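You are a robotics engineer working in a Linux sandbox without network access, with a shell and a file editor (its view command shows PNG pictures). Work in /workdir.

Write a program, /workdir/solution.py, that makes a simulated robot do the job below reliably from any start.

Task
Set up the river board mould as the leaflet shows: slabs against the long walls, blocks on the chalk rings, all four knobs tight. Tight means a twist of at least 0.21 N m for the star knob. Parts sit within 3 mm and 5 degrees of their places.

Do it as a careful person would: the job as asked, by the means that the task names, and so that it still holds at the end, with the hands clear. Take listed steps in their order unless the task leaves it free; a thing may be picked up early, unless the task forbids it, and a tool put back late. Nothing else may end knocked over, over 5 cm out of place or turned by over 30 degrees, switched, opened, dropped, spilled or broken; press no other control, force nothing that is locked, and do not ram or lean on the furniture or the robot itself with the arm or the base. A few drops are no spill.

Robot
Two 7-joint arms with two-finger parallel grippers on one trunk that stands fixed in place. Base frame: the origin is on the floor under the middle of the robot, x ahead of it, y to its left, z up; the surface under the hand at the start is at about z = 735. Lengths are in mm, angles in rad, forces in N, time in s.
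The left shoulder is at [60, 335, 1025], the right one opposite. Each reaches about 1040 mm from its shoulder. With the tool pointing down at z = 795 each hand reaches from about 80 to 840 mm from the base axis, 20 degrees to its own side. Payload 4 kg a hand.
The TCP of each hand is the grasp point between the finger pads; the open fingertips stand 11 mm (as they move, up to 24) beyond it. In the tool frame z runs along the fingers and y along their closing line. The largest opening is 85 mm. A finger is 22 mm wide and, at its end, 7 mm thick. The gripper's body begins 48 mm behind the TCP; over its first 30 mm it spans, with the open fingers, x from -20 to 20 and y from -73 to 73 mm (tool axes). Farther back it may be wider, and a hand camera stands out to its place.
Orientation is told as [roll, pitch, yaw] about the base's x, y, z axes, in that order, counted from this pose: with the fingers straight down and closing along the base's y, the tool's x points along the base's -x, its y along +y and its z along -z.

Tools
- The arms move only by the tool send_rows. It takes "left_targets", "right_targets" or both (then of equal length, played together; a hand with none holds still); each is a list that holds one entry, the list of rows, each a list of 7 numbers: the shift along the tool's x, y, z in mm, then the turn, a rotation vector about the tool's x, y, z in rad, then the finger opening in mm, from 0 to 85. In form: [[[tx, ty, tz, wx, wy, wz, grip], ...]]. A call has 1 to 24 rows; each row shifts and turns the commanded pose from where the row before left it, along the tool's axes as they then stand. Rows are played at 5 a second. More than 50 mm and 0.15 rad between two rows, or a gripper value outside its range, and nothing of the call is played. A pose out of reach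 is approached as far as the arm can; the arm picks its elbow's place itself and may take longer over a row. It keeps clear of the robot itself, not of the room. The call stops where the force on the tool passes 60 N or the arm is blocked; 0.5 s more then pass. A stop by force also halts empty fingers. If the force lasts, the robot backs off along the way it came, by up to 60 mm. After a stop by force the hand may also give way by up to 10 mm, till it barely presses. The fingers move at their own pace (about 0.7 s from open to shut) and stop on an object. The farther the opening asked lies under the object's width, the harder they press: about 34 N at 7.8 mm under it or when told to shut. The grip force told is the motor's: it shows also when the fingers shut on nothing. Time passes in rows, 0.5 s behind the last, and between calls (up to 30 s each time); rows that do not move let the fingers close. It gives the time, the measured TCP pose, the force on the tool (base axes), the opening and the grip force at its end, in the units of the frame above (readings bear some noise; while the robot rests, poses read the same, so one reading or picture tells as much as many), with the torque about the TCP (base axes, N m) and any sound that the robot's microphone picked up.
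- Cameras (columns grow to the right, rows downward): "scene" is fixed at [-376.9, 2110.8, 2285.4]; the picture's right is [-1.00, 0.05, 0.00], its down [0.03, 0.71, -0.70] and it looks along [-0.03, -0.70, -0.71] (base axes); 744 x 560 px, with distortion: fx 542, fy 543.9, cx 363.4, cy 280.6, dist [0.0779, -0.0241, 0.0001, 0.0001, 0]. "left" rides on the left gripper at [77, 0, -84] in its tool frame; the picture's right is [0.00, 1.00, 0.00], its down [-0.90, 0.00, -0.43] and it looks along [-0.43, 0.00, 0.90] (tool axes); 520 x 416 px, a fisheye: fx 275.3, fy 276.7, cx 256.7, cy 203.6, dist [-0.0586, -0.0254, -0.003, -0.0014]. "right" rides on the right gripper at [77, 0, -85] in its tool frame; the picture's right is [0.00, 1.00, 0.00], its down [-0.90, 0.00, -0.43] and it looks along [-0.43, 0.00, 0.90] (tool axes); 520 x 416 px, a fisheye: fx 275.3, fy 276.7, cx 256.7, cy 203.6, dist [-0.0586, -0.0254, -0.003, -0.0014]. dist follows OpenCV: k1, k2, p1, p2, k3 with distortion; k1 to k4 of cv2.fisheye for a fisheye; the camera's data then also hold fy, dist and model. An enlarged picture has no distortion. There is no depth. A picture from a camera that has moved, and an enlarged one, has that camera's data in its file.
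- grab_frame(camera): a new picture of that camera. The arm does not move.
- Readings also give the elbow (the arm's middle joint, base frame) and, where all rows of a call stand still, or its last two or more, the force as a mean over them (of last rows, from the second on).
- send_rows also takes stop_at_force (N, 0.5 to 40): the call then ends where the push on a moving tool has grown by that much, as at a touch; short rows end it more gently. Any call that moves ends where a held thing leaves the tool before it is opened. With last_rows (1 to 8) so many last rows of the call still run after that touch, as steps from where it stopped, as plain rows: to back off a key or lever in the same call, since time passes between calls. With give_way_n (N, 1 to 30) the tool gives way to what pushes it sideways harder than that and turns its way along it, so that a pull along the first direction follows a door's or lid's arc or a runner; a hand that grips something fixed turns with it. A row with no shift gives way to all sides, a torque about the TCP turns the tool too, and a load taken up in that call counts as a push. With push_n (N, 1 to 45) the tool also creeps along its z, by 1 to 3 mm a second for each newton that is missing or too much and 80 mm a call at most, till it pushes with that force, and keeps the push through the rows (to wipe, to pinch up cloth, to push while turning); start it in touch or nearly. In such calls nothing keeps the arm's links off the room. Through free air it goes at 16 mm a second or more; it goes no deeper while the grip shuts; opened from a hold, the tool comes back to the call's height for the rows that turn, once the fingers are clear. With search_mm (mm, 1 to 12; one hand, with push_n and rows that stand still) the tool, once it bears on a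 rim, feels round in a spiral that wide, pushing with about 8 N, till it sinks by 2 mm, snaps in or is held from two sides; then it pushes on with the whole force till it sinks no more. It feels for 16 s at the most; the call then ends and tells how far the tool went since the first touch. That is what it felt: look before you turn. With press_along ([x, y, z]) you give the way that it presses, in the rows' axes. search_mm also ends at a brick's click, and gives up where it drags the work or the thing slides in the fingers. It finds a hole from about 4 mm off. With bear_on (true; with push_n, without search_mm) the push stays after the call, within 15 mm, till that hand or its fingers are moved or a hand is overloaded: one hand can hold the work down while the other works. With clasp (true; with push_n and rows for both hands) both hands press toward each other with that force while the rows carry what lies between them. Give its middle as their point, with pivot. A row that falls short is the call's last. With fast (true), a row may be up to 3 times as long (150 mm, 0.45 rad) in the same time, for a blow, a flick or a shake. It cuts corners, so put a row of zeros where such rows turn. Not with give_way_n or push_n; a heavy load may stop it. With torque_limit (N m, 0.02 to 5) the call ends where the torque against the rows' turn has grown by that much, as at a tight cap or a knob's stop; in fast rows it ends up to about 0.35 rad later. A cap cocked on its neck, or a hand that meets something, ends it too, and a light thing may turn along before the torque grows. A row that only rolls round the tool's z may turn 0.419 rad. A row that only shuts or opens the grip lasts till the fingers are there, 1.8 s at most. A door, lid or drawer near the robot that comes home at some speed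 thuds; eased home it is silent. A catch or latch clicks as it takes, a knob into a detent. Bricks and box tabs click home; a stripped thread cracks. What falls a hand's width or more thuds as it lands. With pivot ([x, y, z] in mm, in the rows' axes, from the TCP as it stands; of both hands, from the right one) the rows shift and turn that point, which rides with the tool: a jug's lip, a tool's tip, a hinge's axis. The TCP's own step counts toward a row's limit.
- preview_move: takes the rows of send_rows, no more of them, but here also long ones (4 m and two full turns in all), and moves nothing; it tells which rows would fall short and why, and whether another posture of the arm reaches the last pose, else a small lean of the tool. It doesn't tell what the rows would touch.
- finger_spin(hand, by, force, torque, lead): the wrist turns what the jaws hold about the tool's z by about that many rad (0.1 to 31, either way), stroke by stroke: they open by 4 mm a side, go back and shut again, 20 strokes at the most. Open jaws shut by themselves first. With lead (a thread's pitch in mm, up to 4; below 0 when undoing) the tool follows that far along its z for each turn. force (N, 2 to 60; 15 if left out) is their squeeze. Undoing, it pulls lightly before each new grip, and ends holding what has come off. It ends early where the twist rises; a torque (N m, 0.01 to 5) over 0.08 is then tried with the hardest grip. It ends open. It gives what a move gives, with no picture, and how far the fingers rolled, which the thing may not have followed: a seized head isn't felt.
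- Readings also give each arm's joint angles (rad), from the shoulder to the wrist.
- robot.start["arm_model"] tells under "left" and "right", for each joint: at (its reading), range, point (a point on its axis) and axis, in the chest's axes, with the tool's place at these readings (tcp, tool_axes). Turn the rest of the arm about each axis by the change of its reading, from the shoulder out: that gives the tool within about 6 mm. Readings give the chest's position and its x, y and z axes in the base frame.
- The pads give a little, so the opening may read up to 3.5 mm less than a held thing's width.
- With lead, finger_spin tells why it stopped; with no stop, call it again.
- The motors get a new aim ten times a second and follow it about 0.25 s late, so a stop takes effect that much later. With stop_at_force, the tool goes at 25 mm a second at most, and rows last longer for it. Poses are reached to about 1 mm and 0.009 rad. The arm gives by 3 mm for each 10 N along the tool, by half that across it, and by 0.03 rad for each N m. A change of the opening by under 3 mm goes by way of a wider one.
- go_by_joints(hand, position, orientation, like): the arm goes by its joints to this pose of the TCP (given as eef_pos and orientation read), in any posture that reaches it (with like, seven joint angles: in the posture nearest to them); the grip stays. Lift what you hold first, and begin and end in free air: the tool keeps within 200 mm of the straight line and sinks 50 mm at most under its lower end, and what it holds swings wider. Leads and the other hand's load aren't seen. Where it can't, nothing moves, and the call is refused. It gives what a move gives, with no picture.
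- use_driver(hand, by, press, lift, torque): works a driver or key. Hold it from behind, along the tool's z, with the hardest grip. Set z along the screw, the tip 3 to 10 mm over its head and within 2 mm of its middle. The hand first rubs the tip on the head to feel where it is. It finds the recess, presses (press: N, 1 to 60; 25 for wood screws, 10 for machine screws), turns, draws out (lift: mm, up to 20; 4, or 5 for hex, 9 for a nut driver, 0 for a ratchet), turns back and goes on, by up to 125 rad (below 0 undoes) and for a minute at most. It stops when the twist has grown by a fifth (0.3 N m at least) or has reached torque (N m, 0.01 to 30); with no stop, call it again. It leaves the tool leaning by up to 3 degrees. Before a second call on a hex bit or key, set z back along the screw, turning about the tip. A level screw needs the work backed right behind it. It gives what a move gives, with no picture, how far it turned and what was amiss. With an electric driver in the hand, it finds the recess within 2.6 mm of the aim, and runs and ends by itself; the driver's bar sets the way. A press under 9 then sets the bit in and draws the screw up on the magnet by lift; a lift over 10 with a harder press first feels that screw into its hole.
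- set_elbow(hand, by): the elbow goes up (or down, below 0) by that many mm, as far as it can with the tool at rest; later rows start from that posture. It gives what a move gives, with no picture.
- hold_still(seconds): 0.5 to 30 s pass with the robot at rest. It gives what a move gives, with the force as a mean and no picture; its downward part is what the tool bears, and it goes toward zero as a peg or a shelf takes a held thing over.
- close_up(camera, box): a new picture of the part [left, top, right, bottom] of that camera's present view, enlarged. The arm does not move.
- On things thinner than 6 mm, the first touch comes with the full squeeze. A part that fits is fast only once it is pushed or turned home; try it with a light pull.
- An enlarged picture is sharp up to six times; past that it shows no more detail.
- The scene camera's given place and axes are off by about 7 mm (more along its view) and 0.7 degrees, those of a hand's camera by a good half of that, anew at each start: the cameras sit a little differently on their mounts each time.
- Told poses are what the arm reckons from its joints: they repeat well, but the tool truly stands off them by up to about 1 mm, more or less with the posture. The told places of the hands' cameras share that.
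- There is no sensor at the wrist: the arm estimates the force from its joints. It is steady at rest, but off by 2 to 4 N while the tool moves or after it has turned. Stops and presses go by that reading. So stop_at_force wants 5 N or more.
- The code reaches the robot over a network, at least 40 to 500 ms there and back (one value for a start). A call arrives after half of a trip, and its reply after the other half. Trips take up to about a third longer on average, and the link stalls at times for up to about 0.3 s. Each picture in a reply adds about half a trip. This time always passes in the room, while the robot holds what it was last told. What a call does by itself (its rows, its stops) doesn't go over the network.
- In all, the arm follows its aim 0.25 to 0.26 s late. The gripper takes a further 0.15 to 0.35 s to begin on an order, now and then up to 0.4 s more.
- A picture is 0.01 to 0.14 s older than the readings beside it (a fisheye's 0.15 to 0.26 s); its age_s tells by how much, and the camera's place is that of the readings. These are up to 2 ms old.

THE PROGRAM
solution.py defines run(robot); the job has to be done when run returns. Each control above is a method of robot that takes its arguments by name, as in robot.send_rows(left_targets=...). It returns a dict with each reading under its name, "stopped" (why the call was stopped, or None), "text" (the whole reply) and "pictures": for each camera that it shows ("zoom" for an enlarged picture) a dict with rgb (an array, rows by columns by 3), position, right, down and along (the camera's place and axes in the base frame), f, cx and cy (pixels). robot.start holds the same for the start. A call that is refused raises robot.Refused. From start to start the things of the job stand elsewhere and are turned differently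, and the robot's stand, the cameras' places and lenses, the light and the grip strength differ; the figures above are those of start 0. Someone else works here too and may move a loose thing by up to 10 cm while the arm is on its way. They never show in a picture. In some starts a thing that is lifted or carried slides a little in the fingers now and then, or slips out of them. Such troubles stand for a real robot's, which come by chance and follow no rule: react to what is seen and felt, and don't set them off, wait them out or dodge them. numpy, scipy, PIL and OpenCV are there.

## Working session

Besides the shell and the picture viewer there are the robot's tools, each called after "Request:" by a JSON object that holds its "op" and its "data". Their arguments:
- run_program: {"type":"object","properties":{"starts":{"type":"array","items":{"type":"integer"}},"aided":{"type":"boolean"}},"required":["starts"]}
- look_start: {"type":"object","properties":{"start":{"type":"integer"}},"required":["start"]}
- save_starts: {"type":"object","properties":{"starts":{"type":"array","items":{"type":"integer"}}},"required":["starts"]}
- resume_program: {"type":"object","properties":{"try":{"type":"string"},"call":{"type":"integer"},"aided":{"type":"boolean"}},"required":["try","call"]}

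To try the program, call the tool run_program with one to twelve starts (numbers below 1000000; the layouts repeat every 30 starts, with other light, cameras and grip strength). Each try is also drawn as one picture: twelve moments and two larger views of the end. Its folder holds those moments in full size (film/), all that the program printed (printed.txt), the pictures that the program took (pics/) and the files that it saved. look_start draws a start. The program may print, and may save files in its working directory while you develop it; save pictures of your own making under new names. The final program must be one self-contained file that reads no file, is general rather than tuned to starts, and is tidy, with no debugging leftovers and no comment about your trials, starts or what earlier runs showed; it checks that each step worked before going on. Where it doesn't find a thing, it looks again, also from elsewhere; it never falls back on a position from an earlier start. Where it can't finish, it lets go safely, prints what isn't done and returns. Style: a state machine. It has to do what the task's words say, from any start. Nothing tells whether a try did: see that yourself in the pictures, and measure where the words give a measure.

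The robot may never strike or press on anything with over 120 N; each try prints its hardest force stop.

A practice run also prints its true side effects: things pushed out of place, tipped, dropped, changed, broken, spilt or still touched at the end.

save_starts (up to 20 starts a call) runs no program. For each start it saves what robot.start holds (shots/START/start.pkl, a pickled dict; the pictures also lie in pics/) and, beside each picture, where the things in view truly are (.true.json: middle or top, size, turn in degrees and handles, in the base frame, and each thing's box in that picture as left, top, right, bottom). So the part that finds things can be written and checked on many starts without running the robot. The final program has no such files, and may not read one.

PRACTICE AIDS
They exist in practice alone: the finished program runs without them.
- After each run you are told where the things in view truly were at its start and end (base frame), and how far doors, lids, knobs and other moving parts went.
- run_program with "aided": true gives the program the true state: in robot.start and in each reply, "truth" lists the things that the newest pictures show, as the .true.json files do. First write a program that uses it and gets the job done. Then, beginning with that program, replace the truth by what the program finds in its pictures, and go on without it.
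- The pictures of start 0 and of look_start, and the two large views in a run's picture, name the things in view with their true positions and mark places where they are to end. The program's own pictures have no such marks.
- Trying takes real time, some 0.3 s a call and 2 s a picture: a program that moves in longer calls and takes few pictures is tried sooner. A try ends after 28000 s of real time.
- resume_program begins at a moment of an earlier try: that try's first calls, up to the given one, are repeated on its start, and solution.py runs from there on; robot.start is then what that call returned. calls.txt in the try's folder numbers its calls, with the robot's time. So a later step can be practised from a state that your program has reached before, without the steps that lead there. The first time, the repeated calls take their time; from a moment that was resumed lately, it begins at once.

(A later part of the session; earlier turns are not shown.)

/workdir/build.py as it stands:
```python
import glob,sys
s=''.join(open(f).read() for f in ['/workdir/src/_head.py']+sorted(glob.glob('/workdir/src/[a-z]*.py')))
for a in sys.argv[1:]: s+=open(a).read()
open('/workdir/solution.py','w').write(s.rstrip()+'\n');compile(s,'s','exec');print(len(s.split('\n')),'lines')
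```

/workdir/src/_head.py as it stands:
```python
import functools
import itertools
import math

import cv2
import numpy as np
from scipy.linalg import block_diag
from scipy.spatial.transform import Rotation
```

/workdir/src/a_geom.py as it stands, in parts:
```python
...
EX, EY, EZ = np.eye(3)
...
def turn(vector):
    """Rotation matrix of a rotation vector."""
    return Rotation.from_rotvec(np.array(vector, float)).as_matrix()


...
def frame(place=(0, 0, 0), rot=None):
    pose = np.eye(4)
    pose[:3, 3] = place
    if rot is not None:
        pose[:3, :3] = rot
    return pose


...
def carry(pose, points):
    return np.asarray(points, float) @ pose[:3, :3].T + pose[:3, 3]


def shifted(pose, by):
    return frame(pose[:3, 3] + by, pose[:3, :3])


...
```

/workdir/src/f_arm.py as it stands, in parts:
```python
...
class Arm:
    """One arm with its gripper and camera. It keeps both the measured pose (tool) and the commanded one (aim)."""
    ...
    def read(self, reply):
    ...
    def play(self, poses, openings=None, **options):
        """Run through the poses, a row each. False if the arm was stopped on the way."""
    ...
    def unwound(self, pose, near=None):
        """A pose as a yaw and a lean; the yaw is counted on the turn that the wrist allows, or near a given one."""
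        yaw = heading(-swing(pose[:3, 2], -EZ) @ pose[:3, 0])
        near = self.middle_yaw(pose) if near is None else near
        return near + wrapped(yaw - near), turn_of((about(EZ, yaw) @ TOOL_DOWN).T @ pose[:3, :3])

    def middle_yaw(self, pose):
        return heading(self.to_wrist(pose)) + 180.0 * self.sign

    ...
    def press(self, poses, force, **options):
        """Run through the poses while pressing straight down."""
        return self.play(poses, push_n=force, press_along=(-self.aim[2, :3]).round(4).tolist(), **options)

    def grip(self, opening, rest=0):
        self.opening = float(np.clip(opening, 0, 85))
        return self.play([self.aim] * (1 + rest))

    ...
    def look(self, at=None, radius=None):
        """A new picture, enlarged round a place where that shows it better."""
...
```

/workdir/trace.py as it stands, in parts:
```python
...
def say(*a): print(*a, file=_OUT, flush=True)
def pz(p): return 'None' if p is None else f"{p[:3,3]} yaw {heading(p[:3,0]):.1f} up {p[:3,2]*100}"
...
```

```bash
cd /workdir && cat xb2.py | head -70; cut -c1-330 runs/008_start5/out.txt | head -40
```

```text
import pickle,time
np.set_printoptions(precision=2,suppress=True,linewidth=200)
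LOG=[];OUT=open('out.txt','w') 
def say(*a): print(*a,file=OUT,flush=True)
class A:
    def __init__(s,robot,side):
        s.robot=robot;s.side=side;s.read(robot.start);s.aim=s.tool.copy();s.opening=85.
        s.lens=robot.start['pictures'][side]
        s.told_mount=inverse(s.tool)@told_camera(s.lens);s.mount=s.told_mount.copy()
    def read(s,r):
        h=s.side;s.r=r;s.tool=frame(r[h+'_eef_pos'],Rotation.from_euler('xyz',r[h+'_orientation']).as_matrix()@TOOL_DOWN);s.gap=r[h+'_finger_gap'];s.force=np.array(r[h+'_force'])
    def show(s,tag=''):
        r=s.r;h=s.side
        say(tag,r['time'],h[0],r[h+'_eef_pos'],r[h+'_orientation'],'lag',s.aim[:3,3]-s.tool[:3,3],'F',r[h+'_force'],'M',r[h+'_moment'],'gap',r[h+'_finger_gap'],r[h+'_grasp_force'],'q7',r[h+'_joint angles'][6],r['stopped'] or '',[l for l in r['text'].split('\n') if not l.startswith(('time','left_','right_','chest','left joints','right joints'))] or '')
    def rows(s,rows,tag='',**kw):
        for i in range(0,len(rows),24):
            s.read(s.robot.send_rows(**{s.side+'_targets':[[list(map(float,x)) for x in rows[i:i+24]]]},**kw))
            for x in rows[i:i+24]: s.aim=s.aim@frame(x[:3],turn(x[3:6]))
            if 'out of reach' in s.r['text']: s.show(tag);raise SystemExit('reach')
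            if s.r['stopped'] or 'push_n' in kw or 'give_way_n' in kw: s.aim=s.tool.copy();break
        s.show(tag)
    def yaw(s,P):
        R=P[:3,:3];R=swing(R[:,2],-EZ)@R;y=heading(-R[:,0]);p=P[:3,3];sg=1 if s.side=='left' else -1
        mid=heading(p-[60,335*sg,0])+sg*160
        return mid+wrapped(y-mid)
    def move(s,P,g=None,step=40,rest=0,tag='move',**kw):
        if g is not None:s.opening=g
        a=s.aim;ya,yb=s.yaw(a),s.yaw(P)
        ta=turn_of((about(EZ,ya)@TOOL_DOWN).T@a[:3,:3]);tb=turn_of((about(EZ,yb)@TOOL_DOWN).T@P[:3,:3])
        n=int(max(size(P[:3,3]-a[:3,3])/step,(abs(math.radians(yb-ya))+size(tb-ta))/0.145))+1
        rows=[];last=a
        for u in np.arange(1,n+1)/n:
            q=frame(a[:3,3]*(1-u)+P[:3,3]*u,about(EZ,ya+(yb-ya)*u)@TOOL_DOWN@turn(ta+(tb-ta)*u))
            d=inverse(last)@q;rows.append([*d[:3,3],*turn_of(d[:3,:3]),s.opening]);last=q
        s.rows(rows+[[0]*6+[s.opening]]*rest,tag,**kw)
    def go(s,p,yaw,**kw): s.move(pointing_down(p,yaw),**kw)
    def by(s,d,**kw): s.move(shifted(s.aim,d),**kw)
    def grip(s,g):
        s.opening=g;s.rows([[0]*6+[g]],'grip')
    def hold(s,t=1):
        s.read(s.robot.hold_still(seconds=t));s.show('hold')
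    def pic(s,tag,at=None,r=30,box=None):
        if at is not None:
            c=s.tool@s.mount;q=carry(inverse(c),at);uv=project(s.lens,q);w=r*275/size(q)
            box=[max(0,uv[0]-w),max(0,uv[1]-w),min(520,uv[0]+w),min(416,uv[1]+w)]
        f=s.robot.close_up(camera=s.side,box=[int(b) for b in box]) if box is not None else s.robot.grab_frame(camera=s.side)
        c=list(f['pictures'].values())[0]
        LOG.append(dict(tag=tag,hand=s.side,cam=c,tool=s.tool,gap=s.gap,told_mount=s.told_mount,box=box))
        pickle.dump(LOG,open('log.pkl','wb'))

    def pick(s,p,yaw,width,tag):
        p=np.array(p,float)
        s.go([*p[:2],900],yaw,g=width+16,rest=3);s.go(p+[0,0,45],yaw,rest=3);s.pic(tag+' before')
        s.go(p,yaw,step=10,stop_at_force=10,rest=2,tag='down');s.grip(max(0,width-12));s.hold(.5)
        s.go([*p[:2],900],yaw,rest=2,tag='lift')
    def put(s,p,yaw,lift,width,tag,box):
        p=np.array(p,float)
        s.go([*p[:2],900],yaw);s.go(p+[0,0,lift],yaw,rest=5,tag='hover');s.pic(tag+' hover');s.pic(tag+' hoverz',box=box)
        s.go(p-[0,0,3],yaw,step=3,stop_at_force=8,tag='INSERT '+tag+' want %.1f'%p[2]);s.hold(.5)
        if s.tool[2,3]>p[2]+3:
            s.rows([[0]*6+[s.opening]]*4,'search',push_n=10,search_mm=4)
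            s.go([*s.tool[:2,3],p[2]-3],yaw,step=3,stop_at_force=10,tag='INSERT again');s.hold(.5)
        s.pic(tag+' in');s.grip(width);s.hold(.5)
    def up(s): s.move(shifted(s.aim,[0,0,900-s.aim[2,3]]),rest=2,tag='up')
move 364.4 r [338.3, -104.6, 899.6] [-0.005, -0.002, 0.005] lag [-0.3  1.6  0.4] F [-2.0, -0.1, 1.8] M [0.29, -0.32, -0.14] gap 44.4 0.0 q7 1.965  
move 366.0 r [337.2, -104.3, 829.3] [-0.005, -0.002, 0.005] lag [0.8 1.3 0.7] F [0.5, -0.2, 0.9] M [0.12, 0.2, -0.36] gap 44.4 0.0 q7 1.817  
down 368.9 r [337.9, -104.5, 784.5] [-0.005, 0.0, 0.005] lag [0.1 1.5 0.5] F [-1.9, -1.2, -0.1] M [0.17, -0.26, 0.34] gap 44.4 0.0 q7 1.714  
grip 370.3 r [338.0, -104.5, 784.6] [-0.005, -0.002, 0.005] lag [0.  1.5 0.4] F [-2.0, -1.2, -0.1] M [0.17, -0.29, 0.29] gap 31.9 25.7 q7 1.714  
hold 371.4 r [337.9, -104.5, 784.6] [-0.005, -0.002, 0.005] lag [0.1 1.5 0.4] F [-1.9, -1.1, -0.1] M [0.21, -0.28, 0.28] gap 31.9 25.8 q7 1.714  
lift 373.1 r [337.6, -104.1, 899.8] [-0.005, -0.002, 0.005] lag [0.4 1.1 0.2] F [-3.1, 0.3, 0.2] M [0.16, -0.4, 0.22] gap 31.9 25.4 q7 1.958  
move 374.5 r [461.4, -60.7, 899.1] [-0.007, 0.002, 0.005] lag [0.1 0.7 0.9] F [-3.8, -0.3, 0.5] M [0.2, -0.53, -0.03] gap 31.9 26.3 q7 2.077  
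move 376.3 r [461.6, -61.2, 869.5] [-0.005, -0.002, 0.005] lag [-0.1  1.2  0.5] F [-2.0, -0.5, 0.9] M [0.0, -0.37, 0.22] gap 31.9 26.1 q7 2.046  
touch 378.0 r [461.7, -61.0, 861.6] [-0.005, -0.002, 0.005] lag [0. 0. 0.] F [0.1, -0.6, 0.4] M [0.32, -0.06, -0.06] gap 31.9 26.0 q7 2.039 stopped in row 5 (right hand): the force on the tool changed by as much as was asked; the commanded pose now lies on the row's line, as far along as the tool got ["stopped in row 5 (right ha
hold 379.1 r [461.8, -60.9, 861.6] [-0.005, -0.002, 0.005] lag [-0.1 -0.1  0. ] F [0.5, -0.8, 0.3] M [0.32, -0.03, -0.05] gap 31.9 26.1 q7 2.039  
17.99308943748474
spin 388.2 r [461.8, -59.9, 861.0] [0.0, 0.002, -3.138] lag [0. 0. 0.] F [4.5, 1.5, -1.6] M [0.62, 0.74, 0.01] gap 48.0 0.1 q7 -0.564  ['fingers rolled: 3.142', 'strokes: 2']
33.689231872558594
spin 453.4 r [461.1, -59.8, 858.3] [0.01, -0.001, 0.183] lag [0. 0. 0.] F [0.0, 0.0, -1.7] M [0.17, -0.03, 0.0] gap 48.0 0.2 q7 -3.025  ['fingers rolled: 15.533', 'strokes: 6']
150.74163484573364
spin 514.3 r [461.8, -59.2, 857.7] [-0.002, -0.007, 0.187] lag [0. 0. 0.] F [-0.4, -0.9, 0.3] M [0.4, -0.1, 0.01] gap 48.0 0.2 q7 -3.035  ['fingers rolled: 12.566', 'strokes: 5']
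249.34948897361755
spin 582.2 r [460.5, -59.4, 857.7] [-0.01, 0.012, -3.061] lag [0. 0. 0.] F [4.1, 1.6, -1.8] M [0.53, 0.79, -0.11] gap 48.0 0.0 q7 -0.515 the twist at the wrist rose to the torque asked for ['fingers rolled: 10.542', 'strokes: 6', 'stopped: the twist at the wrist rose to the torque asked for']
357.91089844703674
time: 582.2
left_eef_pos: [450.0, 300.0, 1000.0]
left_orientation: [0.0, -0.002, 0.176]
left_force: [0.8, 1.0, 0.9]
left_mean force: [0.96, 0.78, 0.72]
left_moment: [-0.18, 0.01, 0.02]
left_finger_gap: 36.5
left_grasp_force: 0.0
left_joint angles: [-0.471, 0.326, -0.724, 1.712, 0.232, 1.189, 2.655]
left_elbow: [173.1, 395.9, 1425.1]
right_eef_pos: [460.5, -59.4, 857.7]
right_orientation: [-0.01, 0.012, -3.061]
right_force: [4.1, 1.6, -1.8]
right_mean force: [3.67, 1.53, -1.65]
right_moment: [0.53, 0.79, -0.11]
right_finger_gap: 48.0
right_grasp_force: 0.0
right_joint angles: [0.576, 0.606, -0.017, 1.672, 0.007, 0.85, -0.515]
right_elbow: [264.1, -204.0, 1371.0]
chest position: [-0.0, -0.0, 1024.9]
chest axes: [[1.0, 0.0, 0.0], [0.0, 1.0, 0.0], [0.0, 0.0, 1.0]]
```

```bash
cd /workdir && cut -c1-260 runs/007_start5/out.txt | sed -n 1,50p; python - <<'E'
import re
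s=open('lay.txt').read().split('== ')[1:]
for b in s[:30]:
    L=b.strip().split('\n');o=[]
    for l in L[1:]:
        m=re.match(r'\s*(.*?) \[(.*?)\] \[(.*?)\] (\S+) (\S+) \[(.*?)\]',l)
        if int(m[5])>0 or m[6].startswith('735'): o.append(f"{m[1]} [{m[2]}] y{m[4]} t{m[5]}")
    print(L[0].split()[0],'; '.join(o))
E
```

```text
move 1.2 r [449.0, -330.3, 999.8] [0.004, -0.003, 0.002] lag [1.  0.3 0.2] F [1.2, 3.4, 0.8] M [-0.4, 0.16, 0.0] gap 85.2 0.1 q7 2.691  
move 3.4 l [489.5, 174.6, 900.3] [0.002, -0.002, 0.0] lag [ 0.5  0.4 -0.3] F [1.0, 0.4, 1.1] M [0.07, 0.14, -0.08] gap 31.7 0.0 q7 2.426  
move 5.0 l [490.2, 174.6, 835.4] [0.002, -0.002, 0.0] lag [-0.2  0.4 -0.4] F [1.3, 1.6, 1.3] M [-0.11, 0.13, -0.03] gap 31.7 0.1 q7 2.358  
down 8.0 l [490.1, 175.1, 789.9] [0.002, -0.002, 0.0] lag [-0.1 -0.1  0.1] F [-1.2, -0.6, -0.4] M [0.16, 0.04, 0.04] gap 31.7 0.1 q7 2.307  
grip 9.3 l [490.2, 175.2, 790.1] [0.002, -0.002, 0.0] lag [-0.2 -0.2 -0.1] F [-0.1, -0.3, 0.1] M [0.11, 0.13, 0.04] gap 16.1 26.1 q7 2.307  
hold 10.4 l [490.1, 175.1, 790.1] [0.002, -0.004, 0.0] lag [-0.1 -0.1 -0.1] F [-0.5, -0.8, 1.2] M [0.23, -0.04, -0.01] gap 16.1 25.8 q7 2.306  
lift 12.0 l [489.9, 174.6, 899.9] [0.002, -0.002, 0.0] lag [0.1 0.4 0.1] F [-0.5, -1.1, -1.5] M [0.18, 0.1, 0.09] gap 16.1 25.7 q7 2.414  
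move 14.8 l [462.2, -4.7, 900.1] [-0.004, -0.002, 1.569] lag [-0.2 -0.3 -0.1] F [-2.6, -2.3, -1.8] M [0.29, 0.02, 0.29] gap 16.1 25.7 q7 0.752  
hover 16.6 l [462.3, -4.9, 873.3] [-0.002, -0.002, 1.565] lag [-0.3 -0.1 -0.3] F [-2.2, -3.0, -0.7] M [0.44, -0.04, 0.49] gap 16.1 26.0 q7 0.747  
INSERT long want 805.0 22.6 l [462.5, -5.3, 805.9] [-0.002, -0.002, 1.565] lag [0. 0. 0.] F [-0.3, 0.9, 1.7] M [-0.27, 0.06, 0.05] gap 16.1 25.9 q7 0.724 stopped in row 24 (left hand): the force on the tool changed by as much as was asked; the commanded pose n
hold 23.6 l [462.5, -5.3, 805.9] [-0.002, -0.002, 1.565] lag [0. 0. 0.] F [-0.1, 1.0, -0.2] M [-0.37, 0.11, -0.03] gap 16.1 26.2 q7 0.724  
grip 25.0 l [462.5, -5.3, 806.0] [-0.002, -0.002, 1.565] lag [ 0.   0.  -0.1] F [0.5, 0.7, 0.4] M [-0.11, 0.11, -0.05] gap 30.5 0.1 q7 0.724  
hold 26.1 l [462.5, -5.2, 806.0] [-0.002, -0.002, 1.565] lag [ 0.  -0.1 -0.1] F [0.5, 0.9, 0.4] M [-0.13, 0.14, -0.06] gap 30.5 0.1 q7 0.724  
up 27.7 l [462.3, -4.6, 900.5] [-0.002, -0.002, 1.567] lag [ 0.2 -0.7 -0.5] F [0.6, 1.9, 0.2] M [-0.27, 0.14, -0.13] gap 30.5 0.1 q7 0.75  
move 31.1 l [488.9, 226.1, 899.8] [0.002, -0.002, -3.139] lag [ 1.1 -1.1  0.2] F [1.3, 1.8, 0.3] M [-0.29, 0.13, 0.07] gap 32.4 0.1 q7 -0.147  
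move 32.7 l [489.0, 225.3, 835.2] [0.002, -0.002, -3.139] lag [ 1.  -0.3 -0.2] F [0.5, 0.7, 1.0] M [-0.11, 0.19, 0.06] gap 32.4 0.1 q7 -0.127  
down 35.6 l [488.9, 225.8, 789.9] [0.002, -0.002, -3.139] lag [ 1.1 -0.8  0.1] F [-0.8, -1.4, -1.1] M [0.25, -0.23, 0.17] gap 32.4 0.0 q7 -0.112  
grip 36.8 l [488.9, 225.8, 789.9] [0.002, -0.002, -3.139] lag [ 1.1 -0.8  0.1] F [-1.2, -1.2, -1.9] M [0.21, -0.39, 0.16] gap 16.1 25.9 q7 -0.112  
hold 38.0 l [488.8, 225.8, 789.9] [0.002, 0.0, -3.139] lag [ 1.2 -0.8  0.1] F [-1.6, -0.4, -1.8] M [0.11, -0.3, -0.02] gap 16.1 26.3 q7 -0.112  
lift 39.6 l [488.6, 226.2, 900.4] [0.002, -0.002, -3.139] lag [ 1.4 -1.2 -0.4] F [-0.6, 0.2, -3.0] M [0.06, -0.12, 0.04] gap 16.1 26.1 q7 -0.152  
move 42.4 l [597.6, -3.8, 900.5] [0.003, -0.002, 1.574] lag [ 0.4 -1.2 -0.5] F [-1.1, 0.6, -2.8] M [-0.01, -0.18, -0.25] gap 16.1 25.7 q7 0.925  
hover 44.2 l [597.4, -3.6, 873.7] [0.002, -0.002, 1.578] lag [ 0.6 -1.4 -0.7] F [-0.2, 1.3, -3.2] M [-0.13, -0.14, -0.05] gap 16.1 25.8 q7 0.916  
INSERT long want 805.0 50.0 l [597.8, -4.1, 805.9] [0.0, 0.0, 1.578] lag [ 0.2 -0.9 -3.9] F [-0.9, 0.3, 6.0] M [0.01, 0.13, 0.1] gap 16.1 26.0 q7 0.906  
hold 51.1 l [597.9, -4.1, 805.9] [0.0, 0.0, 1.578] lag [ 0.1 -0.9 -3.9] F [-0.8, 0.2, 6.1] M [0.01, 0.14, 0.12] gap 16.1 25.8 q7 0.906  
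grip 53.3 l [597.8, -4.0, 805.9] [0.002, 0.0, 1.578] lag [ 0.2 -1.  -3.9] F [0.2, -0.8, 0.5] M [0.13, 0.14, 0.02] gap 30.5 0.1 q7 0.906  
hold 54.4 l [597.8, -4.0, 805.9] [0.002, 0.0, 1.578] lag [ 0.2 -1.  -3.9] F [-0.1, -1.1, 0.7] M [0.17, 0.08, 0.01] gap 30.5 0.1 q7 0.906  
up 56.0 l [597.4, -3.3, 899.6] [0.002, 0.0, 1.578] lag [ 0.6 -1.7  0.4] F [1.7, -1.6, 1.2] M [0.22, 0.29, -0.2] gap 30.5 0.1 q7 0.92  
move 59.4 l [387.3, 273.9, 899.3] [0.0, 0.0, 0.004] lag [ 1.7 -0.9  0.7] F [2.8, 1.0, 1.2] M [0.03, 0.3, -0.57] gap 28.3 0.1 q7 2.621  
move 61.0 l [386.9, 273.1, 834.6] [0.0, 0.0, 0.004] lag [ 2.1 -0.1  0.4] F [1.3, 1.5, -0.1] M [-0.23, 0.08, -0.45] gap 28.3 0.1 q7 2.468  
down 63.9 l [387.3, 273.4, 789.4] [0.0, 0.002, 0.004] lag [ 1.7 -0.4  0.6] F [0.2, -0.8, 0.0] M [0.19, 0.02, 0.09] gap 28.3 0.2 q7 2.358  
grip 65.1 l [387.4, 273.4, 789.5] [0.0, 0.0, 0.004] lag [ 1.6 -0.4  0.5] F [0.2, -0.4, 0.2] M [0.08, -0.01, 0.11] gap 12.0 26.1 q7 2.356  
hold 66.2 l [387.4, 273.4, 789.5] [0.0, 0.0, 0.004] lag [ 1.6 -0.4  0.5] F [0.3, -0.2, 0.3] M [0.05, 0.0, 0.1] gap 12.0 25.5 q7 2.358  
lift 67.8 l [387.3, 272.9, 899.3] [0.0, 0.002, 0.004] lag [1.7 0.1 0.7] F [-0.6, -0.2, 0.4] M [0.0, -0.08, -0.14] gap 12.0 26.0 q7 2.601  
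move 69.6 l [529.7, 104.0, 898.8] [0.002, 0.002, 0.005] lag [ 0.3 -1.   1.2] F [1.6, -2.9, -0.7] M [0.38, 0.34, -0.02] gap 12.0 26.3 q7 2.323  
hover 71.6 l [529.4, 104.5, 851.0] [0.0, 0.0, 0.005] lag [ 0.6 -1.5  0. ] F [0.7, 0.3, -0.4] M [0.02, 0.06, 0.09] gap 12.0 25.9 q7 2.288  
INSERT short want 805.0 76.3 l [529.3, 103.9, 805.5] [0.0, 0.002, 0.004] lag [0. 0. 0.] F [-1.2, -1.3, 0.8] M [0.15, -0.07, -0.08] gap 12.0 25.7 q7 2.253 stopped in row 17 (left hand): the force on the tool changed by as much as was asked; the commanded pose n
hold 77.4 l [529.4, 103.9, 805.5] [0.0, 0.002, 0.004] lag [-0.1  0.   0. ] F [-1.1, -1.5, 0.7] M [0.16, -0.07, -0.08] gap 12.0 25.6 q7 2.253  
grip 78.8 l [529.4, 103.9, 805.5] [0.0, 0.002, 0.004] lag [-0.1  0.   0. ] F [-0.5, -1.1, 0.7] M [0.1, -0.01, -0.09] gap 25.9 0.1 q7 2.253  
hold 79.9 l [529.4, 103.9, 805.5] [0.0, 0.002, 0.004] lag [-0.1  0.   0. ] F [-0.7, -1.2, 1.5] M [0.1, -0.05, -0.1] gap 25.9 0.1 q7 2.253  
up 81.5 l [528.9, 103.8, 899.9] [0.0, 0.0, 0.005] lag [0.4 0.1 0.1] F [0.2, 0.7, -0.8] M [-0.13, 0.06, -0.1] gap 25.9 0.1 q7 2.32  
move 83.7 l [550.5, 273.7, 899.6] [0.0, 0.0, 0.004] lag [ 0.5 -0.7  0.4] F [0.6, -2.1, 1.3] M [0.16, 0.08, 0.06] gap 27.6 0.0 q7 2.63  
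move 85.2 l [551.0, 273.1, 834.2] [0.0, 0.0, 0.004] lag [ 0.  -0.1  0.8] F [0.5, -1.1, 1.8] M [0.16, 0.12, -0.13] gap 27.6 0.0 q7 2.571  
down 88.2 l [550.7, 272.6, 789.4] [0.0, 0.0, 0.004] lag [0.3 0.4 0.6] F [-0.6, 1.2, -1.1] M [-0.17, -0.02, 0.01] gap 27.6 0.1 q7 2.527  
grip 89.6 l [550.9, 272.9, 789.7] [0.0, 0.0, 0.004] lag [0.1 0.1 0.3] F [0.4, 0.5, -0.3] M [-0.06, 0.1, -0.01] gap 12.0 25.8 q7 2.527  
hold 90.7 l [550.9, 272.9, 789.7] [0.0, 0.0, 0.004] lag [0.1 0.1 0.3] F [0.6, 0.5, -0.3] M [-0.05, 0.14, -0.01] gap 12.0 25.9 q7 2.527  
lift 92.3 l [550.6, 272.9, 899.8] [0.0, 0.0, 0.004] lag [0.4 0.1 0.2] F [0.1, 0.3, -3.7] M [-0.12, 0.06, 0.04] gap 12.0 25.8 q7 2.621  
move 94.9 l [530.6, -112.6, 899.2] [0.003, 0.0, 0.005] lag [-0.6 -0.4  0.8] F [1.2, 0.8, -1.8] M [-0.15, 0.08, 0.16] gap 12.0 26.1 q7 2.149  
hover 96.9 l [529.7, -112.9, 851.4] [0.0, 0.0, 0.003] lag [ 0.3 -0.1 -0.4] F [-0.8, 0.2, -2.0] M [0.02, -0.12, 0.12] gap 12.0 25.7 q7 2.126  
INSERT short want 805.0 101.2 l [530.5, -113.3, 805.5] [0.0, 0.0, 0.003] lag [-0.5  0.3 -3.5] F [-2.3, 2.3, 5.9] M [-0.14, -0.11, 0.08] gap 12.0 26.0 q7 2.108  
hold 102.3 l [530.5, -113.3, 805.5] [0.0, 0.0, 0.003] lag [-0.5  0.3 -3.5] F [-2.5, 2.2, 5.7] M [-0.15, -0.17, 0.07] gap 12.0 25.7 q7 2.108  
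0 round spirit level [341.0, 135.0, 751.0] y-90.0 t90
1 star knob [289.0, 1.0, 749.0] y110.0 t90
2 clamp bar [527.0, -428.0, 753.0] y-49.0 t10; star knob [384.0, 150.0, 749.0] y-91.0 t90
3 short mould wall [650.0, 285.0, 770.0] y-179.0 t14
4 clamp bar [504.0, 508.0, 750.0] y57.0 t8
5 
6 clamp bar [489.0, -536.0, 752.0] y-51.0 t9
7 
8 clamp bar [537.0, 325.0, 740.0] y-177.0 t0; short mould wall [801.0, 214.0, 755.0] y-84.0 t0
9 clamp bar [450.0, 421.0, 740.0] y2.0 t0; round spirit level [520.0, -368.0, 751.0] y5.0 t90
10 clamp bar [426.0, 471.0, 740.0] y-6.0 t0
11 clamp bar [402.0, 316.0, 755.0] y138.0 t13; clamp bar [501.0, -491.0, 752.0] y-128.0 t9; star knob [336.0, -38.0, 748.0] y-32.0 t57
12 clamp bar [491.0, -352.0, 751.0] y-102.0 t7
13 clamp bar [420.0, 440.0, 751.0] y-138.0 t10; round spirit level [293.0, 36.0, 751.0] y18.0 t47
14 clamp bar [515.0, -455.0, 751.0] y90.0 t7; clamp bar [515.0, 381.0, 753.0] y88.0 t9
15 
16 
17 clamp bar [538.0, 317.0, 754.0] y142.0 t13; star knob [433.0, -129.0, 749.0] y-103.0 t90
18 clamp bar [495.0, 358.0, 756.0] y-144.0 t15; clamp bar [584.0, -445.0, 752.0] y-93.0 t8
19 round spirit level [287.0, -228.0, 751.0] y86.0 t90
20 clamp bar [475.0, 387.0, 740.0] y8.0 t0; star knob [329.0, 33.0, 749.0] y-78.0 t90
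21 clamp bar [471.0, 423.0, 740.0] y-173.0 t0
22 star knob [289.0, -36.0, 749.0] y136.0 t90
23 clamp bar [456.0, 330.0, 753.0] y-46.0 t10; short mould wall [700.0, 224.0, 770.0] y-175.0 t14
24 clamp bar [463.0, -460.0, 754.0] y-17.0 t22
25 clamp bar [326.0, 315.0, 754.0] y-153.0 t16; star knob [236.0, 4.0, 749.0] y90.0 t90
26 clamp bar [373.0, 329.0, 753.0] y136.0 t11
27 clamp bar [554.0, 317.0, 740.0] y179.0 t180
28 clamp bar [508.0, 436.0, 752.0] y-65.0 t9
29 
```

```bash
cd /workdir && cut -c1-215 runs/007_start5/out.txt | grep -v '^hold\|^move' | sed -n 30,120p | sed 's/ M \[[^]]*\]//'; ls pics
```

```text
grip 118.0 r [522.0, -231.1, 783.3] [0.002, -0.002, 0.001] lag [ 0.   0.1 -0.3] F [1.0, 0.3, 0.4] gap 48.5 25.5 q7 2.257  
lift 120.7 r [521.5, -230.7, 899.9] [0.002, -0.002, 0.001] lag [ 0.5 -0.3  0.1] F [1.0, -0.1, -1.2] gap 48.5 25.6 q7 2.389  
hover 125.6 r [504.5, -17.4, 844.2] [0.005, 0.0, -1.572] lag [ 0.5  0.4 -0.2] F [2.6, 0.5, 0.8] gap 48.5 26.0 q7 0.674  
INSERT slab want 798.0 128.7 r [505.2, -17.4, 824.0] [-0.002, 0.0, -1.571] lag [0. 0. 0.] F [-0.1, -0.1, -1.4] gap 48.5 25.9 q7 0.67 stopped in row 11 (right hand): the force on the tool chan
search 136.0 r [508.0, -15.9, 799.0] [0.002, -0.002, -1.571] lag [0. 0. 0.] F [0.7, 0.5, -1.3] gap 48.5 25.6 q7 0.66 stopped in row 4 (right hand): it sank and bears again, or is held from two s
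INSERT again 137.0 r [508.4, -15.5, 799.0] [0.002, -0.004, -1.571] lag [-0.4 -0.4 -4. ] F [-2.0, -2.1, 7.2] gap 48.5 25.5 q7 0.66  
grip 140.3 r [509.0, -16.2, 799.3] [0.002, -0.004, -1.571] lag [-1.   0.3 -4.3] F [2.8, -0.9, 0.3] gap 53.5 0.0 q7 0.661  
up 143.0 r [508.4, -15.9, 900.5] [-0.004, 0.003, -1.569] lag [-0.4  0.  -0.5] F [0.1, 0.2, -2.6] gap 54.0 0.2 q7 0.719  
PUSH 150.6 r [529.0, -16.8, 798.7] [0.009, 0.002, -1.569] lag [0. 0. 0.] F [2.2, -0.9, 0.2] gap 0.0 19.5 q7 0.696 stopped in row 13 (right hand): the force on the tool changed by as much as was
up 153.0 r [533.1, -17.0, 899.0] [-0.002, -0.002, -1.569] lag [-0.1  0.2  1. ] F [1.3, -0.3, 1.1] gap 0.0 19.9 q7 0.756  
down 161.1 r [521.2, -311.4, 782.8] [0.002, -0.01, -3.14] lag [0.8 0.4 0.2] F [-1.1, 1.1, -0.2] gap 64.1 0.0 q7 -0.077  
grip 162.3 r [521.1, -311.4, 782.8] [0.0, -0.01, -3.14] lag [0.9 0.4 0.2] F [-1.5, 1.4, -0.4] gap 48.5 26.1 q7 -0.077  
lift 165.0 r [522.7, -311.3, 900.2] [0.0, -0.01, -3.14] lag [-0.7  0.3 -0.2] F [0.5, -0.3, -2.8] gap 48.5 25.7 q7 -0.065  
hover 169.8 r [556.4, 7.1, 843.0] [-0.012, -0.002, -1.574] lag [-0.4 -0.1  1. ] F [-3.8, 0.5, -2.7] gap 48.5 26.3 q7 0.756  
INSERT slab want 798.0 172.6 r [557.0, 6.9, 824.7] [-0.01, -0.002, -1.576] lag [0. 0. 0.] F [0.8, 0.6, 1.4] gap 48.5 26.0 q7 0.75 stopped in row 9 (right hand): the force on the tool changed by 
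search 187.7 r [549.9, 8.1, 801.7] [-0.121, -0.014, -1.557] lag [0. 0. 0.] F [2.5, -1.7, 0.0] gap 48.5 25.9 q7 0.813 stopped in row 4 (right hand): it sank and bears again, or is held from two 
INSERT again 189.1 r [550.2, 7.6, 804.4] [-0.048, -0.005, -1.566] lag [0. 0. 0.] F [-2.0, 0.2, 2.7] gap 48.5 25.3 q7 0.766 stopped in row 3 (right hand): the force on the tool changed by as muc
grip 191.6 r [550.0, 7.7, 804.2] [-0.038, -0.009, -1.565] lag [ 0.2 -0.1  0.2] F [-2.4, 0.8, 0.9] gap 52.8 0.0 q7 0.759  
up 194.2 r [549.3, 7.9, 899.9] [-0.042, -0.003, -1.566] lag [ 0.9 -0.3  0.1] F [-0.9, 1.1, 1.0] gap 52.8 0.1 q7 0.792  
PUSH 199.8 r [529.5, 7.5, 814.5] [0.007, 0.0, -1.573] lag [0. 0. 0.] F [0.1, -0.9, 2.0] gap 0.0 20.5 q7 0.698 stopped in row 4 (right hand): the force on the tool changed by as much as was aske
up 202.2 r [524.6, 7.6, 899.3] [0.005, 0.0, -1.573] lag [ 0.9 -0.1  0.7] F [0.0, 0.2, -0.1] gap 0.0 21.1 q7 0.728  
down 210.3 r [384.7, -152.8, 780.4] [0.0, 0.006, 0.002] lag [1.3 0.8 0.6] F [0.3, -0.5, -0.1] gap 40.1 0.0 q7 1.885  
grip 211.7 r [384.7, -152.8, 780.4] [0.0, 0.006, 0.002] lag [1.3 0.8 0.6] F [0.5, -0.6, -0.2] gap 23.5 25.7 q7 1.885  
lift 214.6 r [385.2, -152.3, 899.7] [0.0, 0.004, 0.002] lag [0.8 0.3 0.3] F [1.3, 0.7, -0.3] gap 23.5 25.6 q7 2.121  
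hover 218.2 r [487.2, -60.4, 827.6] [-0.002, 0.003, 0.002] lag [0.8 0.4 0.4] F [0.1, -0.2, -0.4] gap 23.5 25.9 q7 2.044  
INSERT block want 818.0 220.5 r [487.4, -60.4, 818.5] [-0.002, 0.003, 0.002] lag [0. 0. 0.] F [-0.6, 0.2, 1.3] gap 23.5 26.2 q7 2.037 stopped in row 5 (right hand): the force on the tool change
grip 223.1 r [487.5, -60.4, 818.5] [-0.002, 0.003, 0.002] lag [-0.1  0.   0. ] F [-0.5, 0.2, 1.0] gap 34.3 0.1 q7 2.037  
up 225.8 r [486.6, -60.1, 899.9] [-0.002, 0.002, 0.002] lag [ 0.8 -0.3  0.1] F [-1.4, 0.6, -0.1] gap 34.3 0.0 q7 2.108  
down 232.2 r [395.4, -86.6, 780.5] [-0.001, 0.0, 0.0] lag [ 0.6 -0.4  0.5] F [-0.7, 0.3, -0.9] gap 40.3 0.0 q7 1.812  
grip 233.4 r [395.4, -86.6, 780.7] [-0.001, -0.002, 0.0] lag [ 0.6 -0.4  0.3] F [-0.2, 0.2, -0.4] gap 24.0 25.7 q7 1.812  
lift 236.1 r [395.4, -86.8, 899.6] [-0.001, -0.002, 0.0] lag [ 0.6 -0.2  0.4] F [-1.0, 0.2, 1.1] gap 24.0 25.8 q7 1.995  
hover 239.6 r [571.7, -60.1, 827.7] [-0.001, -0.002, 0.0] lag [0.3 0.1 0.3] F [0.3, -1.2, 0.5] gap 24.0 26.1 q7 2.211  
INSERT block want 818.0 241.6 r [572.0, -60.1, 818.4] [0.0, -0.003, 0.0] lag [ 0.   0.1 -3.4] F [-2.1, 0.6, 6.3] gap 24.0 25.8 q7 2.206  
grip 244.7 r [572.0, -60.0, 818.5] [-0.001, -0.002, 0.0] lag [ 0.   0.  -3.5] F [-2.2, 1.1, 1.7] gap 33.6 0.0 q7 2.206  
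up 247.4 r [571.4, -59.9, 899.8] [-0.001, -0.002, 0.0] lag [ 0.6 -0.1  0.2] F [-0.6, 0.9, 0.3] gap 33.6 0.1 q7 2.26  
down 254.4 r [385.8, 24.7, 780.5] [-0.001, 0.0, 0.0] lag [0.2 0.3 0.5] F [-1.5, -0.3, 2.2] gap 39.6 0.1 q7 1.719  
grip 255.8 r [385.8, 24.8, 780.7] [-0.001, -0.002, 0.0] lag [0.2 0.2 0.3] F [-1.2, -0.7, 2.3] gap 23.5 26.1 q7 1.719  
lift 258.5 r [385.4, 25.1, 900.3] [-0.001, -0.002, 0.0] lag [ 0.6 -0.1 -0.3] F [-0.9, 0.4, 0.7] gap 23.5 25.6 q7 1.841  
hover 261.7 r [487.2, 49.8, 827.7] [-0.002, -0.002, 0.0] lag [0.8 0.2 0.3] F [-0.2, -0.7, 1.8] gap 23.5 26.0 q7 1.974  
INSERT block want 818.0 263.7 r [487.8, 50.3, 818.5] [0.0, -0.002, 0.0] lag [ 0.2 -0.3 -3.5] F [-1.0, -0.8, 6.2] gap 23.5 25.9 q7 1.97  
grip 266.6 r [487.8, 50.3, 818.5] [-0.002, -0.002, 0.0] lag [ 0.2 -0.3 -3.5] F [0.0, 0.6, -0.2] gap 34.3 0.2 q7 1.97  
up 269.3 r [487.6, 50.0, 899.9] [-0.002, -0.002, 0.0] lag [0.4 0.  0.1] F [-0.9, 1.2, -1.4] gap 34.3 0.2 q7 2.025  
down 275.7 r [410.9, 130.3, 780.8] [-0.002, -0.002, 0.0] lag [ 0.1 -0.3  0.2] F [1.8, 0.9, 0.3] gap 40.3 0.1 q7 1.775  
grip 276.9 r [410.9, 130.3, 780.8] [-0.002, -0.002, 0.0] lag [ 0.1 -0.3  0.2] F [1.6, 0.9, 0.7] gap 23.5 25.4 q7 1.775  
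lift 279.6 r [411.1, 130.6, 899.9] [-0.002, -0.002, 0.0] lag [-0.1 -0.6  0.1] F [0.4, 0.5, -0.1] gap 23.5 25.8 q7 1.852  
hover 283.2 r [571.4, 50.2, 828.1] [-0.002, -0.002, 0.0] lag [ 0.6 -0.2 -0.1] F [0.1, 0.1, -0.6] gap 23.5 26.3 q7 2.162  
INSERT block want 818.0 285.1 r [571.7, 50.3, 818.8] [-0.002, -0.002, 0.0] lag [ 0.3 -0.3 -3.8] F [-1.2, -1.8, 4.9] gap 23.5 25.8 q7 2.159  
grip 288.0 r [571.7, 50.2, 818.7] [-0.002, 0.0, 0.0] lag [ 0.3 -0.2 -3.7] F [-0.3, -0.6, -0.3] gap 34.3 0.0 q7 2.159  
up 290.7 r [571.5, 50.5, 900.2] [-0.003, -0.002, 0.0] lag [ 0.5 -0.5 -0.2] F [0.7, 0.4, 1.0] gap 34.3 0.1 q7 2.206  
down 298.7 r [508.9, -381.0, 778.6] [-0.003, -0.002, 0.0] lag [1.1 0.  0.4] F [0.7, 0.0, -0.1] gap 40.3 0.0 q7 2.578  
grip 299.9 r [508.9, -381.1, 778.9] [-0.003, -0.002, 0.0] lag [1.1 0.1 0.1] F [-0.4, 0.1, -0.3] gap 24.0 25.8 q7 2.578  
lift 302.9 r [509.3, -381.3, 899.7] [-0.003, -0.002, 0.0] lag [0.7 0.3 0.3] F [-0.6, 0.5, -1.3] gap 24.0 25.8 q7 2.73  
hover 307.2 r [529.4, -59.6, 861.4] [0.0, 0.0, -0.002] lag [ 0.6 -0.4  0.6] F [0.3, 0.0, -0.4] gap 24.0 26.2 q7 2.159  
INSERT bar want 834.0 309.3 r [529.5, -59.5, 855.5] [0.0, 0.0, -0.002] lag [0. 0. 0.] F [-0.3, 1.0, -1.9] gap 24.0 26.0 q7 2.154 stopped in row 6 (right hand): the force on the tool changed by
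search 313.4 r [529.0, -58.8, 834.9] [-0.002, -0.005, -0.002] lag [0. 0. 0.] F [0.5, 0.4, -2.0] gap 24.0 25.8 q7 2.133 stopped in row 4 (right hand): it sank and bears again, or is held from tw
INSERT again 314.4 r [529.1, -58.8, 834.8] [0.0, -0.005, -0.002] lag [-0.1  0.  -3.8] F [-2.4, -1.2, 4.8] gap 24.0 26.1 q7 2.135  
grip 317.4 r [529.1, -58.8, 834.8] [0.0, -0.005, -0.002] lag [-0.1  0.  -3.8] F [-0.1, -0.9, 0.2] gap 36.5 0.1 q7 2.135  
up 319.9 r [529.0, -58.8, 900.0] [0.005, 0.002, -0.002] lag [0. 0. 0.] F [0.2, -1.2, 1.7] gap 36.5 0.1 q7 2.19  
down 329.2 l [509.0, 325.7, 778.1] [-0.005, 0.002, 0.004] lag [ 1.  -0.7  0.9] F [1.3, 0.8, 0.6] gap 40.1 0.0 q7 2.615  
grip 330.4 l [509.0, 325.8, 778.3] [-0.005, 0.002, 0.004] lag [ 1.  -0.8  0.7] F [1.6, 1.1, 1.1] gap 24.0 26.0 q7 2.615  
lift 333.3 l [509.0, 325.5, 899.3] [-0.005, 0.002, 0.004] lag [ 1.  -0.5  0.7] F [-0.1, 0.3, 0.2] gap 24.0 25.7 q7 2.756  
hover 338.6 l [530.5, 50.6, 861.7] [-0.003, -0.002, 0.002] lag [-0.5 -0.6  0.3] F [-0.8, 0.6, -1.9] gap 24.0 25.8 q7 2.246  
INSERT bar want 834.0 340.6 l [530.9, 50.2, 855.4] [-0.003, -0.002, 0.002] lag [0. 0. 0.] F [2.4, 0.7, 3.3] gap 24.0 25.2 q7 2.243 stopped in row 5 (left hand): the force on the tool changed by
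search 347.3 l [527.6, 49.9, 834.1] [-0.002, -0.019, 0.003] lag [0. 0. 0.] F [2.8, -1.4, 0.3] gap 24.0 25.7 q7 2.206 stopped in row 4 (left hand): it sank and bears again, or is held from two s
INSERT again 348.3 l [528.7, 49.6, 834.1] [-0.002, -0.007, 0.005] lag [-1.1  0.3 -3.1] F [-2.8, 3.0, 6.6] gap 24.0 25.7 q7 2.217  
grip 351.7 l [528.6, 49.8, 834.2] [-0.002, -0.005, 0.005] lag [-1.   0.1 -3.2] F [-1.0, 1.5, 1.6] gap 36.5 0.0 q7 2.217  
up 354.2 l [528.0, 50.4, 899.7] [0.0, -0.002, 0.005] lag [-0.4 -0.5  0.3] F [0.2, 1.5, -0.1] gap 36.5 0.1 q7 2.258  
487.0189154148102
a.png
g0.png
g12.png
g16.png
g4.png
g8.png
leaf0.png
leaf1.png
o0.png
o10.png
o20.png
```

View /workdir/runs/008_start5/film.png

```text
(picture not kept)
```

```bash
cd /workdir && tail -22 runs/008_start5/calls.txt; cat > x7.py <<'E'


def run(robot):
    a=Arm(robot,'right');say(pz(a.tool),a.roll,a.gap);a.opening=16
    c=a.tool[:3,3].copy()
    def yaw(): return a.unwound(a.aim,a.middle_yaw(a.aim)-a.sign*math.degrees(a.roll))[0]
    def roll(n,step,dz=0,**kw):
        P=[shifted(a.aim@frame(rot=turn(EZ*step*(k+1))),-EZ*dz*(k+1)) for k in range(n)]
        return a.play(P,**kw)
    # engage while pressing
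    P=[a.aim@frame(rot=turn(EZ*0.4*(k+1))) for k in range(1)]
    a.press(P,6)
    a.grip(42)
    n=int((a.roll+2.6)/0.418);roll(n,-0.418)
    for k in range(12):
        a.grip(26)
        ok=roll(12,0.418,0.418/6.283*0.7,torque_limit=0.15)
        if k in(0,3) or not ok: a.look(carry(a.tool,[0,0,18]),30)
        if not ok: 
            say('STOP',k)
            a.grip(0)
            for j in range(3):
                if a.roll<2.0 and not roll(12,0.05,torque_limit=0.3): 
                    a.read(robot.hold_still(seconds=1));break
            a.grip(42);a.look(carry(a.tool,[0,0,18]),30)
            if j==0 and a.stopped is None and k>6: break
        a.grip(42)
        n=int((a.roll+2.6)/0.418);roll(n,-0.418)
E
python build.py x7.py trace.py
```

```text
239 361.8 s hold_still
240 364.4 s send_rows
241 366.0 s send_rows
242 366.1 s grab_frame
243 368.9 s send_rows
244 370.3 s send_rows
245 371.4 s hold_still
246 373.1 s send_rows
247 374.5 s send_rows
248 376.3 s send_rows
249 376.4 s close_up
250 378.0 s send_rows
251 379.1 s hold_still
252 379.1 s close_up
253 388.2 s finger_spin
254 388.3 s close_up
255 453.4 s finger_spin
256 453.5 s close_up
257 514.3 s finger_spin
258 514.4 s close_up
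259 582.2 s finger_spin
260 582.4 s close_up
1073 lines
```

```bash
cd /workdir && cat > x7.py <<'E'


def run(robot):
    robot.start=robot.grab_frame(camera='right')
    a=Arm(robot,'right');say(pz(a.tool),a.roll,a.gap);a.opening=16
    def roll(n,step,dz=0,**kw):
        P=[shifted(a.aim@frame(rot=turn(EZ*step*(k+1))),-EZ*dz*(k+1)) for k in range(n)]
        return a.play(P,**kw)
    P=[a.aim@frame(rot=turn(EZ*0.4*(k+1))) for k in range(8)]
    a.press(P,5)
    a.grip(42)
    n=int((2.7-a.roll)/0.418);roll(n,-0.418)
    stops=0
    for k in range(13):
        a.grip(26)
        ok=roll(12,0.418,0.418/6.283*0.7,torque_limit=0.15)
        if k in(0,) : a.look(carry(a.tool,[0,0,18]),30)
        if not ok: 
            say('STOP',k)
            a.grip(42);n=int((2.7-a.roll)/0.418)
            if n>5: roll(n,-0.418)
            a.grip(0)
            if not roll(24,0.05,torque_limit=0.3): 
                a.read(robot.hold_still(seconds=1));stops+=1
            a.grip(42);a.look(carry(a.tool,[0,0,18]),30)
            if stops>=2: break
        a.grip(42)
        n=int((2.7-a.roll)/0.418);roll(n,-0.418)
E
python build.py x7.py trace.py
```

```text
1073 lines
```

Request:
{"op": "resume_program", "data": {"try": "008_start5", "call": 251}}

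```text
start 5: the program ran to its end; ended at 379 s after 1 calls; force stops 0; side effects: rm knob3 is still touched; picture: runs/012_start5/film.png
truly, at the start (base frame, mm): long mould wall middle [490.0, 175.0, 773.0], turned -180.0 degrees; short mould wall middle [389.0, 273.0, 773.0], turned 0.0 degrees; live-edge walnut slab middle [510.0, -232.0, 764.0], turned 0.0 degrees; clamp bar middle [510.0, 325.0, 758.0], turned 0.0 degrees; long mould wall middle [490.0, 225.0, 773.0], turned -180.0 degrees; short mould wall middle [551.0, 273.0, 773.0], turned 0.0 degrees; live-edge walnut slab middle [510.0, -312.0, 764.0], turned 0.0 degrees; clamp bar middle [510.0, -381.0, 758.0], turned 0.0 degrees; hold-down block middle [411.0, 130.0, 762.0], turned -32.0 degrees; hold-down block middle [386.0, 25.0, 762.0], turned -11.0 degrees; hold-down block middle [396.0, -87.0, 762.0], turned 69.0 degrees; hold-down block middle [386.0, -152.0, 762.0], turned 127.0 degrees; round spirit level middle [355.0, -276.0, 760.0], turned 63.0 degrees; star knob middle [315.0, 139.0, 763.0], turned 76.0 degrees; star knob middle [338.0, 29.0, 763.0], turned -90.0 degrees; star knob middle [307.0, -36.0, 763.0], turned 102.0 degrees
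truly, at the end (base frame, mm): long mould wall middle [460.0, -5.0, 789.0], turned -90.0 degrees; short mould wall middle [529.0, 104.0, 789.0], turned 1.0 degrees; live-edge walnut slab middle [493.0, -4.0, 780.0], turned -90.0 degrees; clamp bar middle [529.0, 49.0, 814.0], turned 0.0 degrees; long mould wall middle [598.0, -4.0, 789.0], turned 90.0 degrees; short mould wall middle [527.0, -113.0, 789.0], turned 1.0 degrees; live-edge walnut slab middle [546.0, -3.0, 780.0], turned 87.0 degrees; clamp bar middle [531.0, -60.0, 814.0], turned 0.0 degrees; hold-down block middle [571.0, 49.0, 800.0], turned -34.0 degrees; hold-down block middle [488.0, 50.0, 800.0], turned -11.0 degrees; hold-down block middle [578.0, -60.0, 781.0], turned 87.0 degrees; hold-down block middle [489.0, -61.0, 800.0], turned 126.0 degrees; round spirit level middle [355.0, -276.0, 760.0], turned 63.0 degrees; star knob middle [315.0, 139.0, 763.0], turned 76.0 degrees; star knob middle [338.0, 29.0, 763.0], turned -90.0 degrees; star knob middle [307.0, -36.0, 763.0], turned 102.0 degrees
ion.py", line 1049, in _read
    _read0(s, r); h = s.side
    ~~~~~~^^^^^^
  File "solution.py", line 721, in read
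    rot = Rotation.from_euler("xyz", reply[self.side + "_orientation"]).as_matrix()
                                     ~~~~~^^^^^^^^^^^^^^^^^^^^^^^^^^^^
KeyError: 'right_orientation'

real 14210-14211 cpu 1 calls 1 pics 0
```

```bash
cd /workdir && sed -i "s/    robot.start=robot.grab_frame(camera='right')/    robot.start=dict(robot.start,pictures=robot.grab_frame(camera='right')['pictures'])/" x7.py && python build.py x7.py trace.py
```

```text
1073 lines
```

Request:
{"op": "resume_program", "data": {"try": "008_start5", "call": 251}}

```text
start 5: the program ran to its end; ended at 526 s after 72 calls; force stops 0; side effects: none; picture: runs/013_start5/film.png
truly, at the start (base frame, mm): long mould wall middle [490.0, 175.0, 773.0], turned -180.0 degrees; short mould wall middle [389.0, 273.0, 773.0], turned 0.0 degrees; live-edge walnut slab middle [510.0, -232.0, 764.0], turned 0.0 degrees; clamp bar middle [510.0, 325.0, 758.0], turned 0.0 degrees; long mould wall middle [490.0, 225.0, 773.0], turned -180.0 degrees; short mould wall middle [551.0, 273.0, 773.0], turned 0.0 degrees; live-edge walnut slab middle [510.0, -312.0, 764.0], turned 0.0 degrees; clamp bar middle [510.0, -381.0, 758.0], turned 0.0 degrees; hold-down block middle [411.0, 130.0, 762.0], turned -32.0 degrees; hold-down block middle [386.0, 25.0, 762.0], turned -11.0 degrees; hold-down block middle [396.0, -87.0, 762.0], turned 69.0 degrees; hold-down block middle [386.0, -152.0, 762.0], turned 127.0 degrees; round spirit level middle [355.0, -276.0, 760.0], turned 63.0 degrees; star knob middle [315.0, 139.0, 763.0], turned 76.0 degrees; star knob middle [338.0, 29.0, 763.0], turned -90.0 degrees; star knob middle [307.0, -36.0, 763.0], turned 102.0 degrees
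truly, at the end (base frame, mm): long mould wall middle [459.0, -5.0, 789.0], turned -90.0 degrees; short mould wall middle [529.0, 104.0, 789.0], turned 1.0 degrees; live-edge walnut slab middle [492.0, -4.0, 780.0], turned -90.0 degrees; clamp bar middle [528.0, 49.0, 814.0], turned 0.0 degrees; long mould wall middle [597.0, -4.0, 789.0], turned 90.0 degrees; short mould wall middle [526.0, -113.0, 789.0], turned 1.0 degrees; live-edge walnut slab middle [545.0, -3.0, 780.0], turned 87.0 degrees; clamp bar middle [529.0, -60.0, 814.0], turned 0.0 degrees; hold-down block middle [571.0, 49.0, 800.0], turned -34.0 degrees; hold-down block middle [487.0, 50.0, 800.0], turned -11.0 degrees; hold-down block middle [577.0, -61.0, 781.0], turned 87.0 degrees; hold-down block middle [488.0, -61.0, 800.0], turned 126.0 degrees; round spirit level middle [355.0, -276.0, 760.0], turned 63.0 degrees; star knob middle [315.0, 139.0, 763.0], turned 76.0 degrees; star knob middle [338.0, 29.0, 763.0], turned -90.0 degrees; star knob middle [307.0, -36.0, 763.0], turned 102.0 degrees
real 14273-14494 cpu 1 calls 72 pics 6
```

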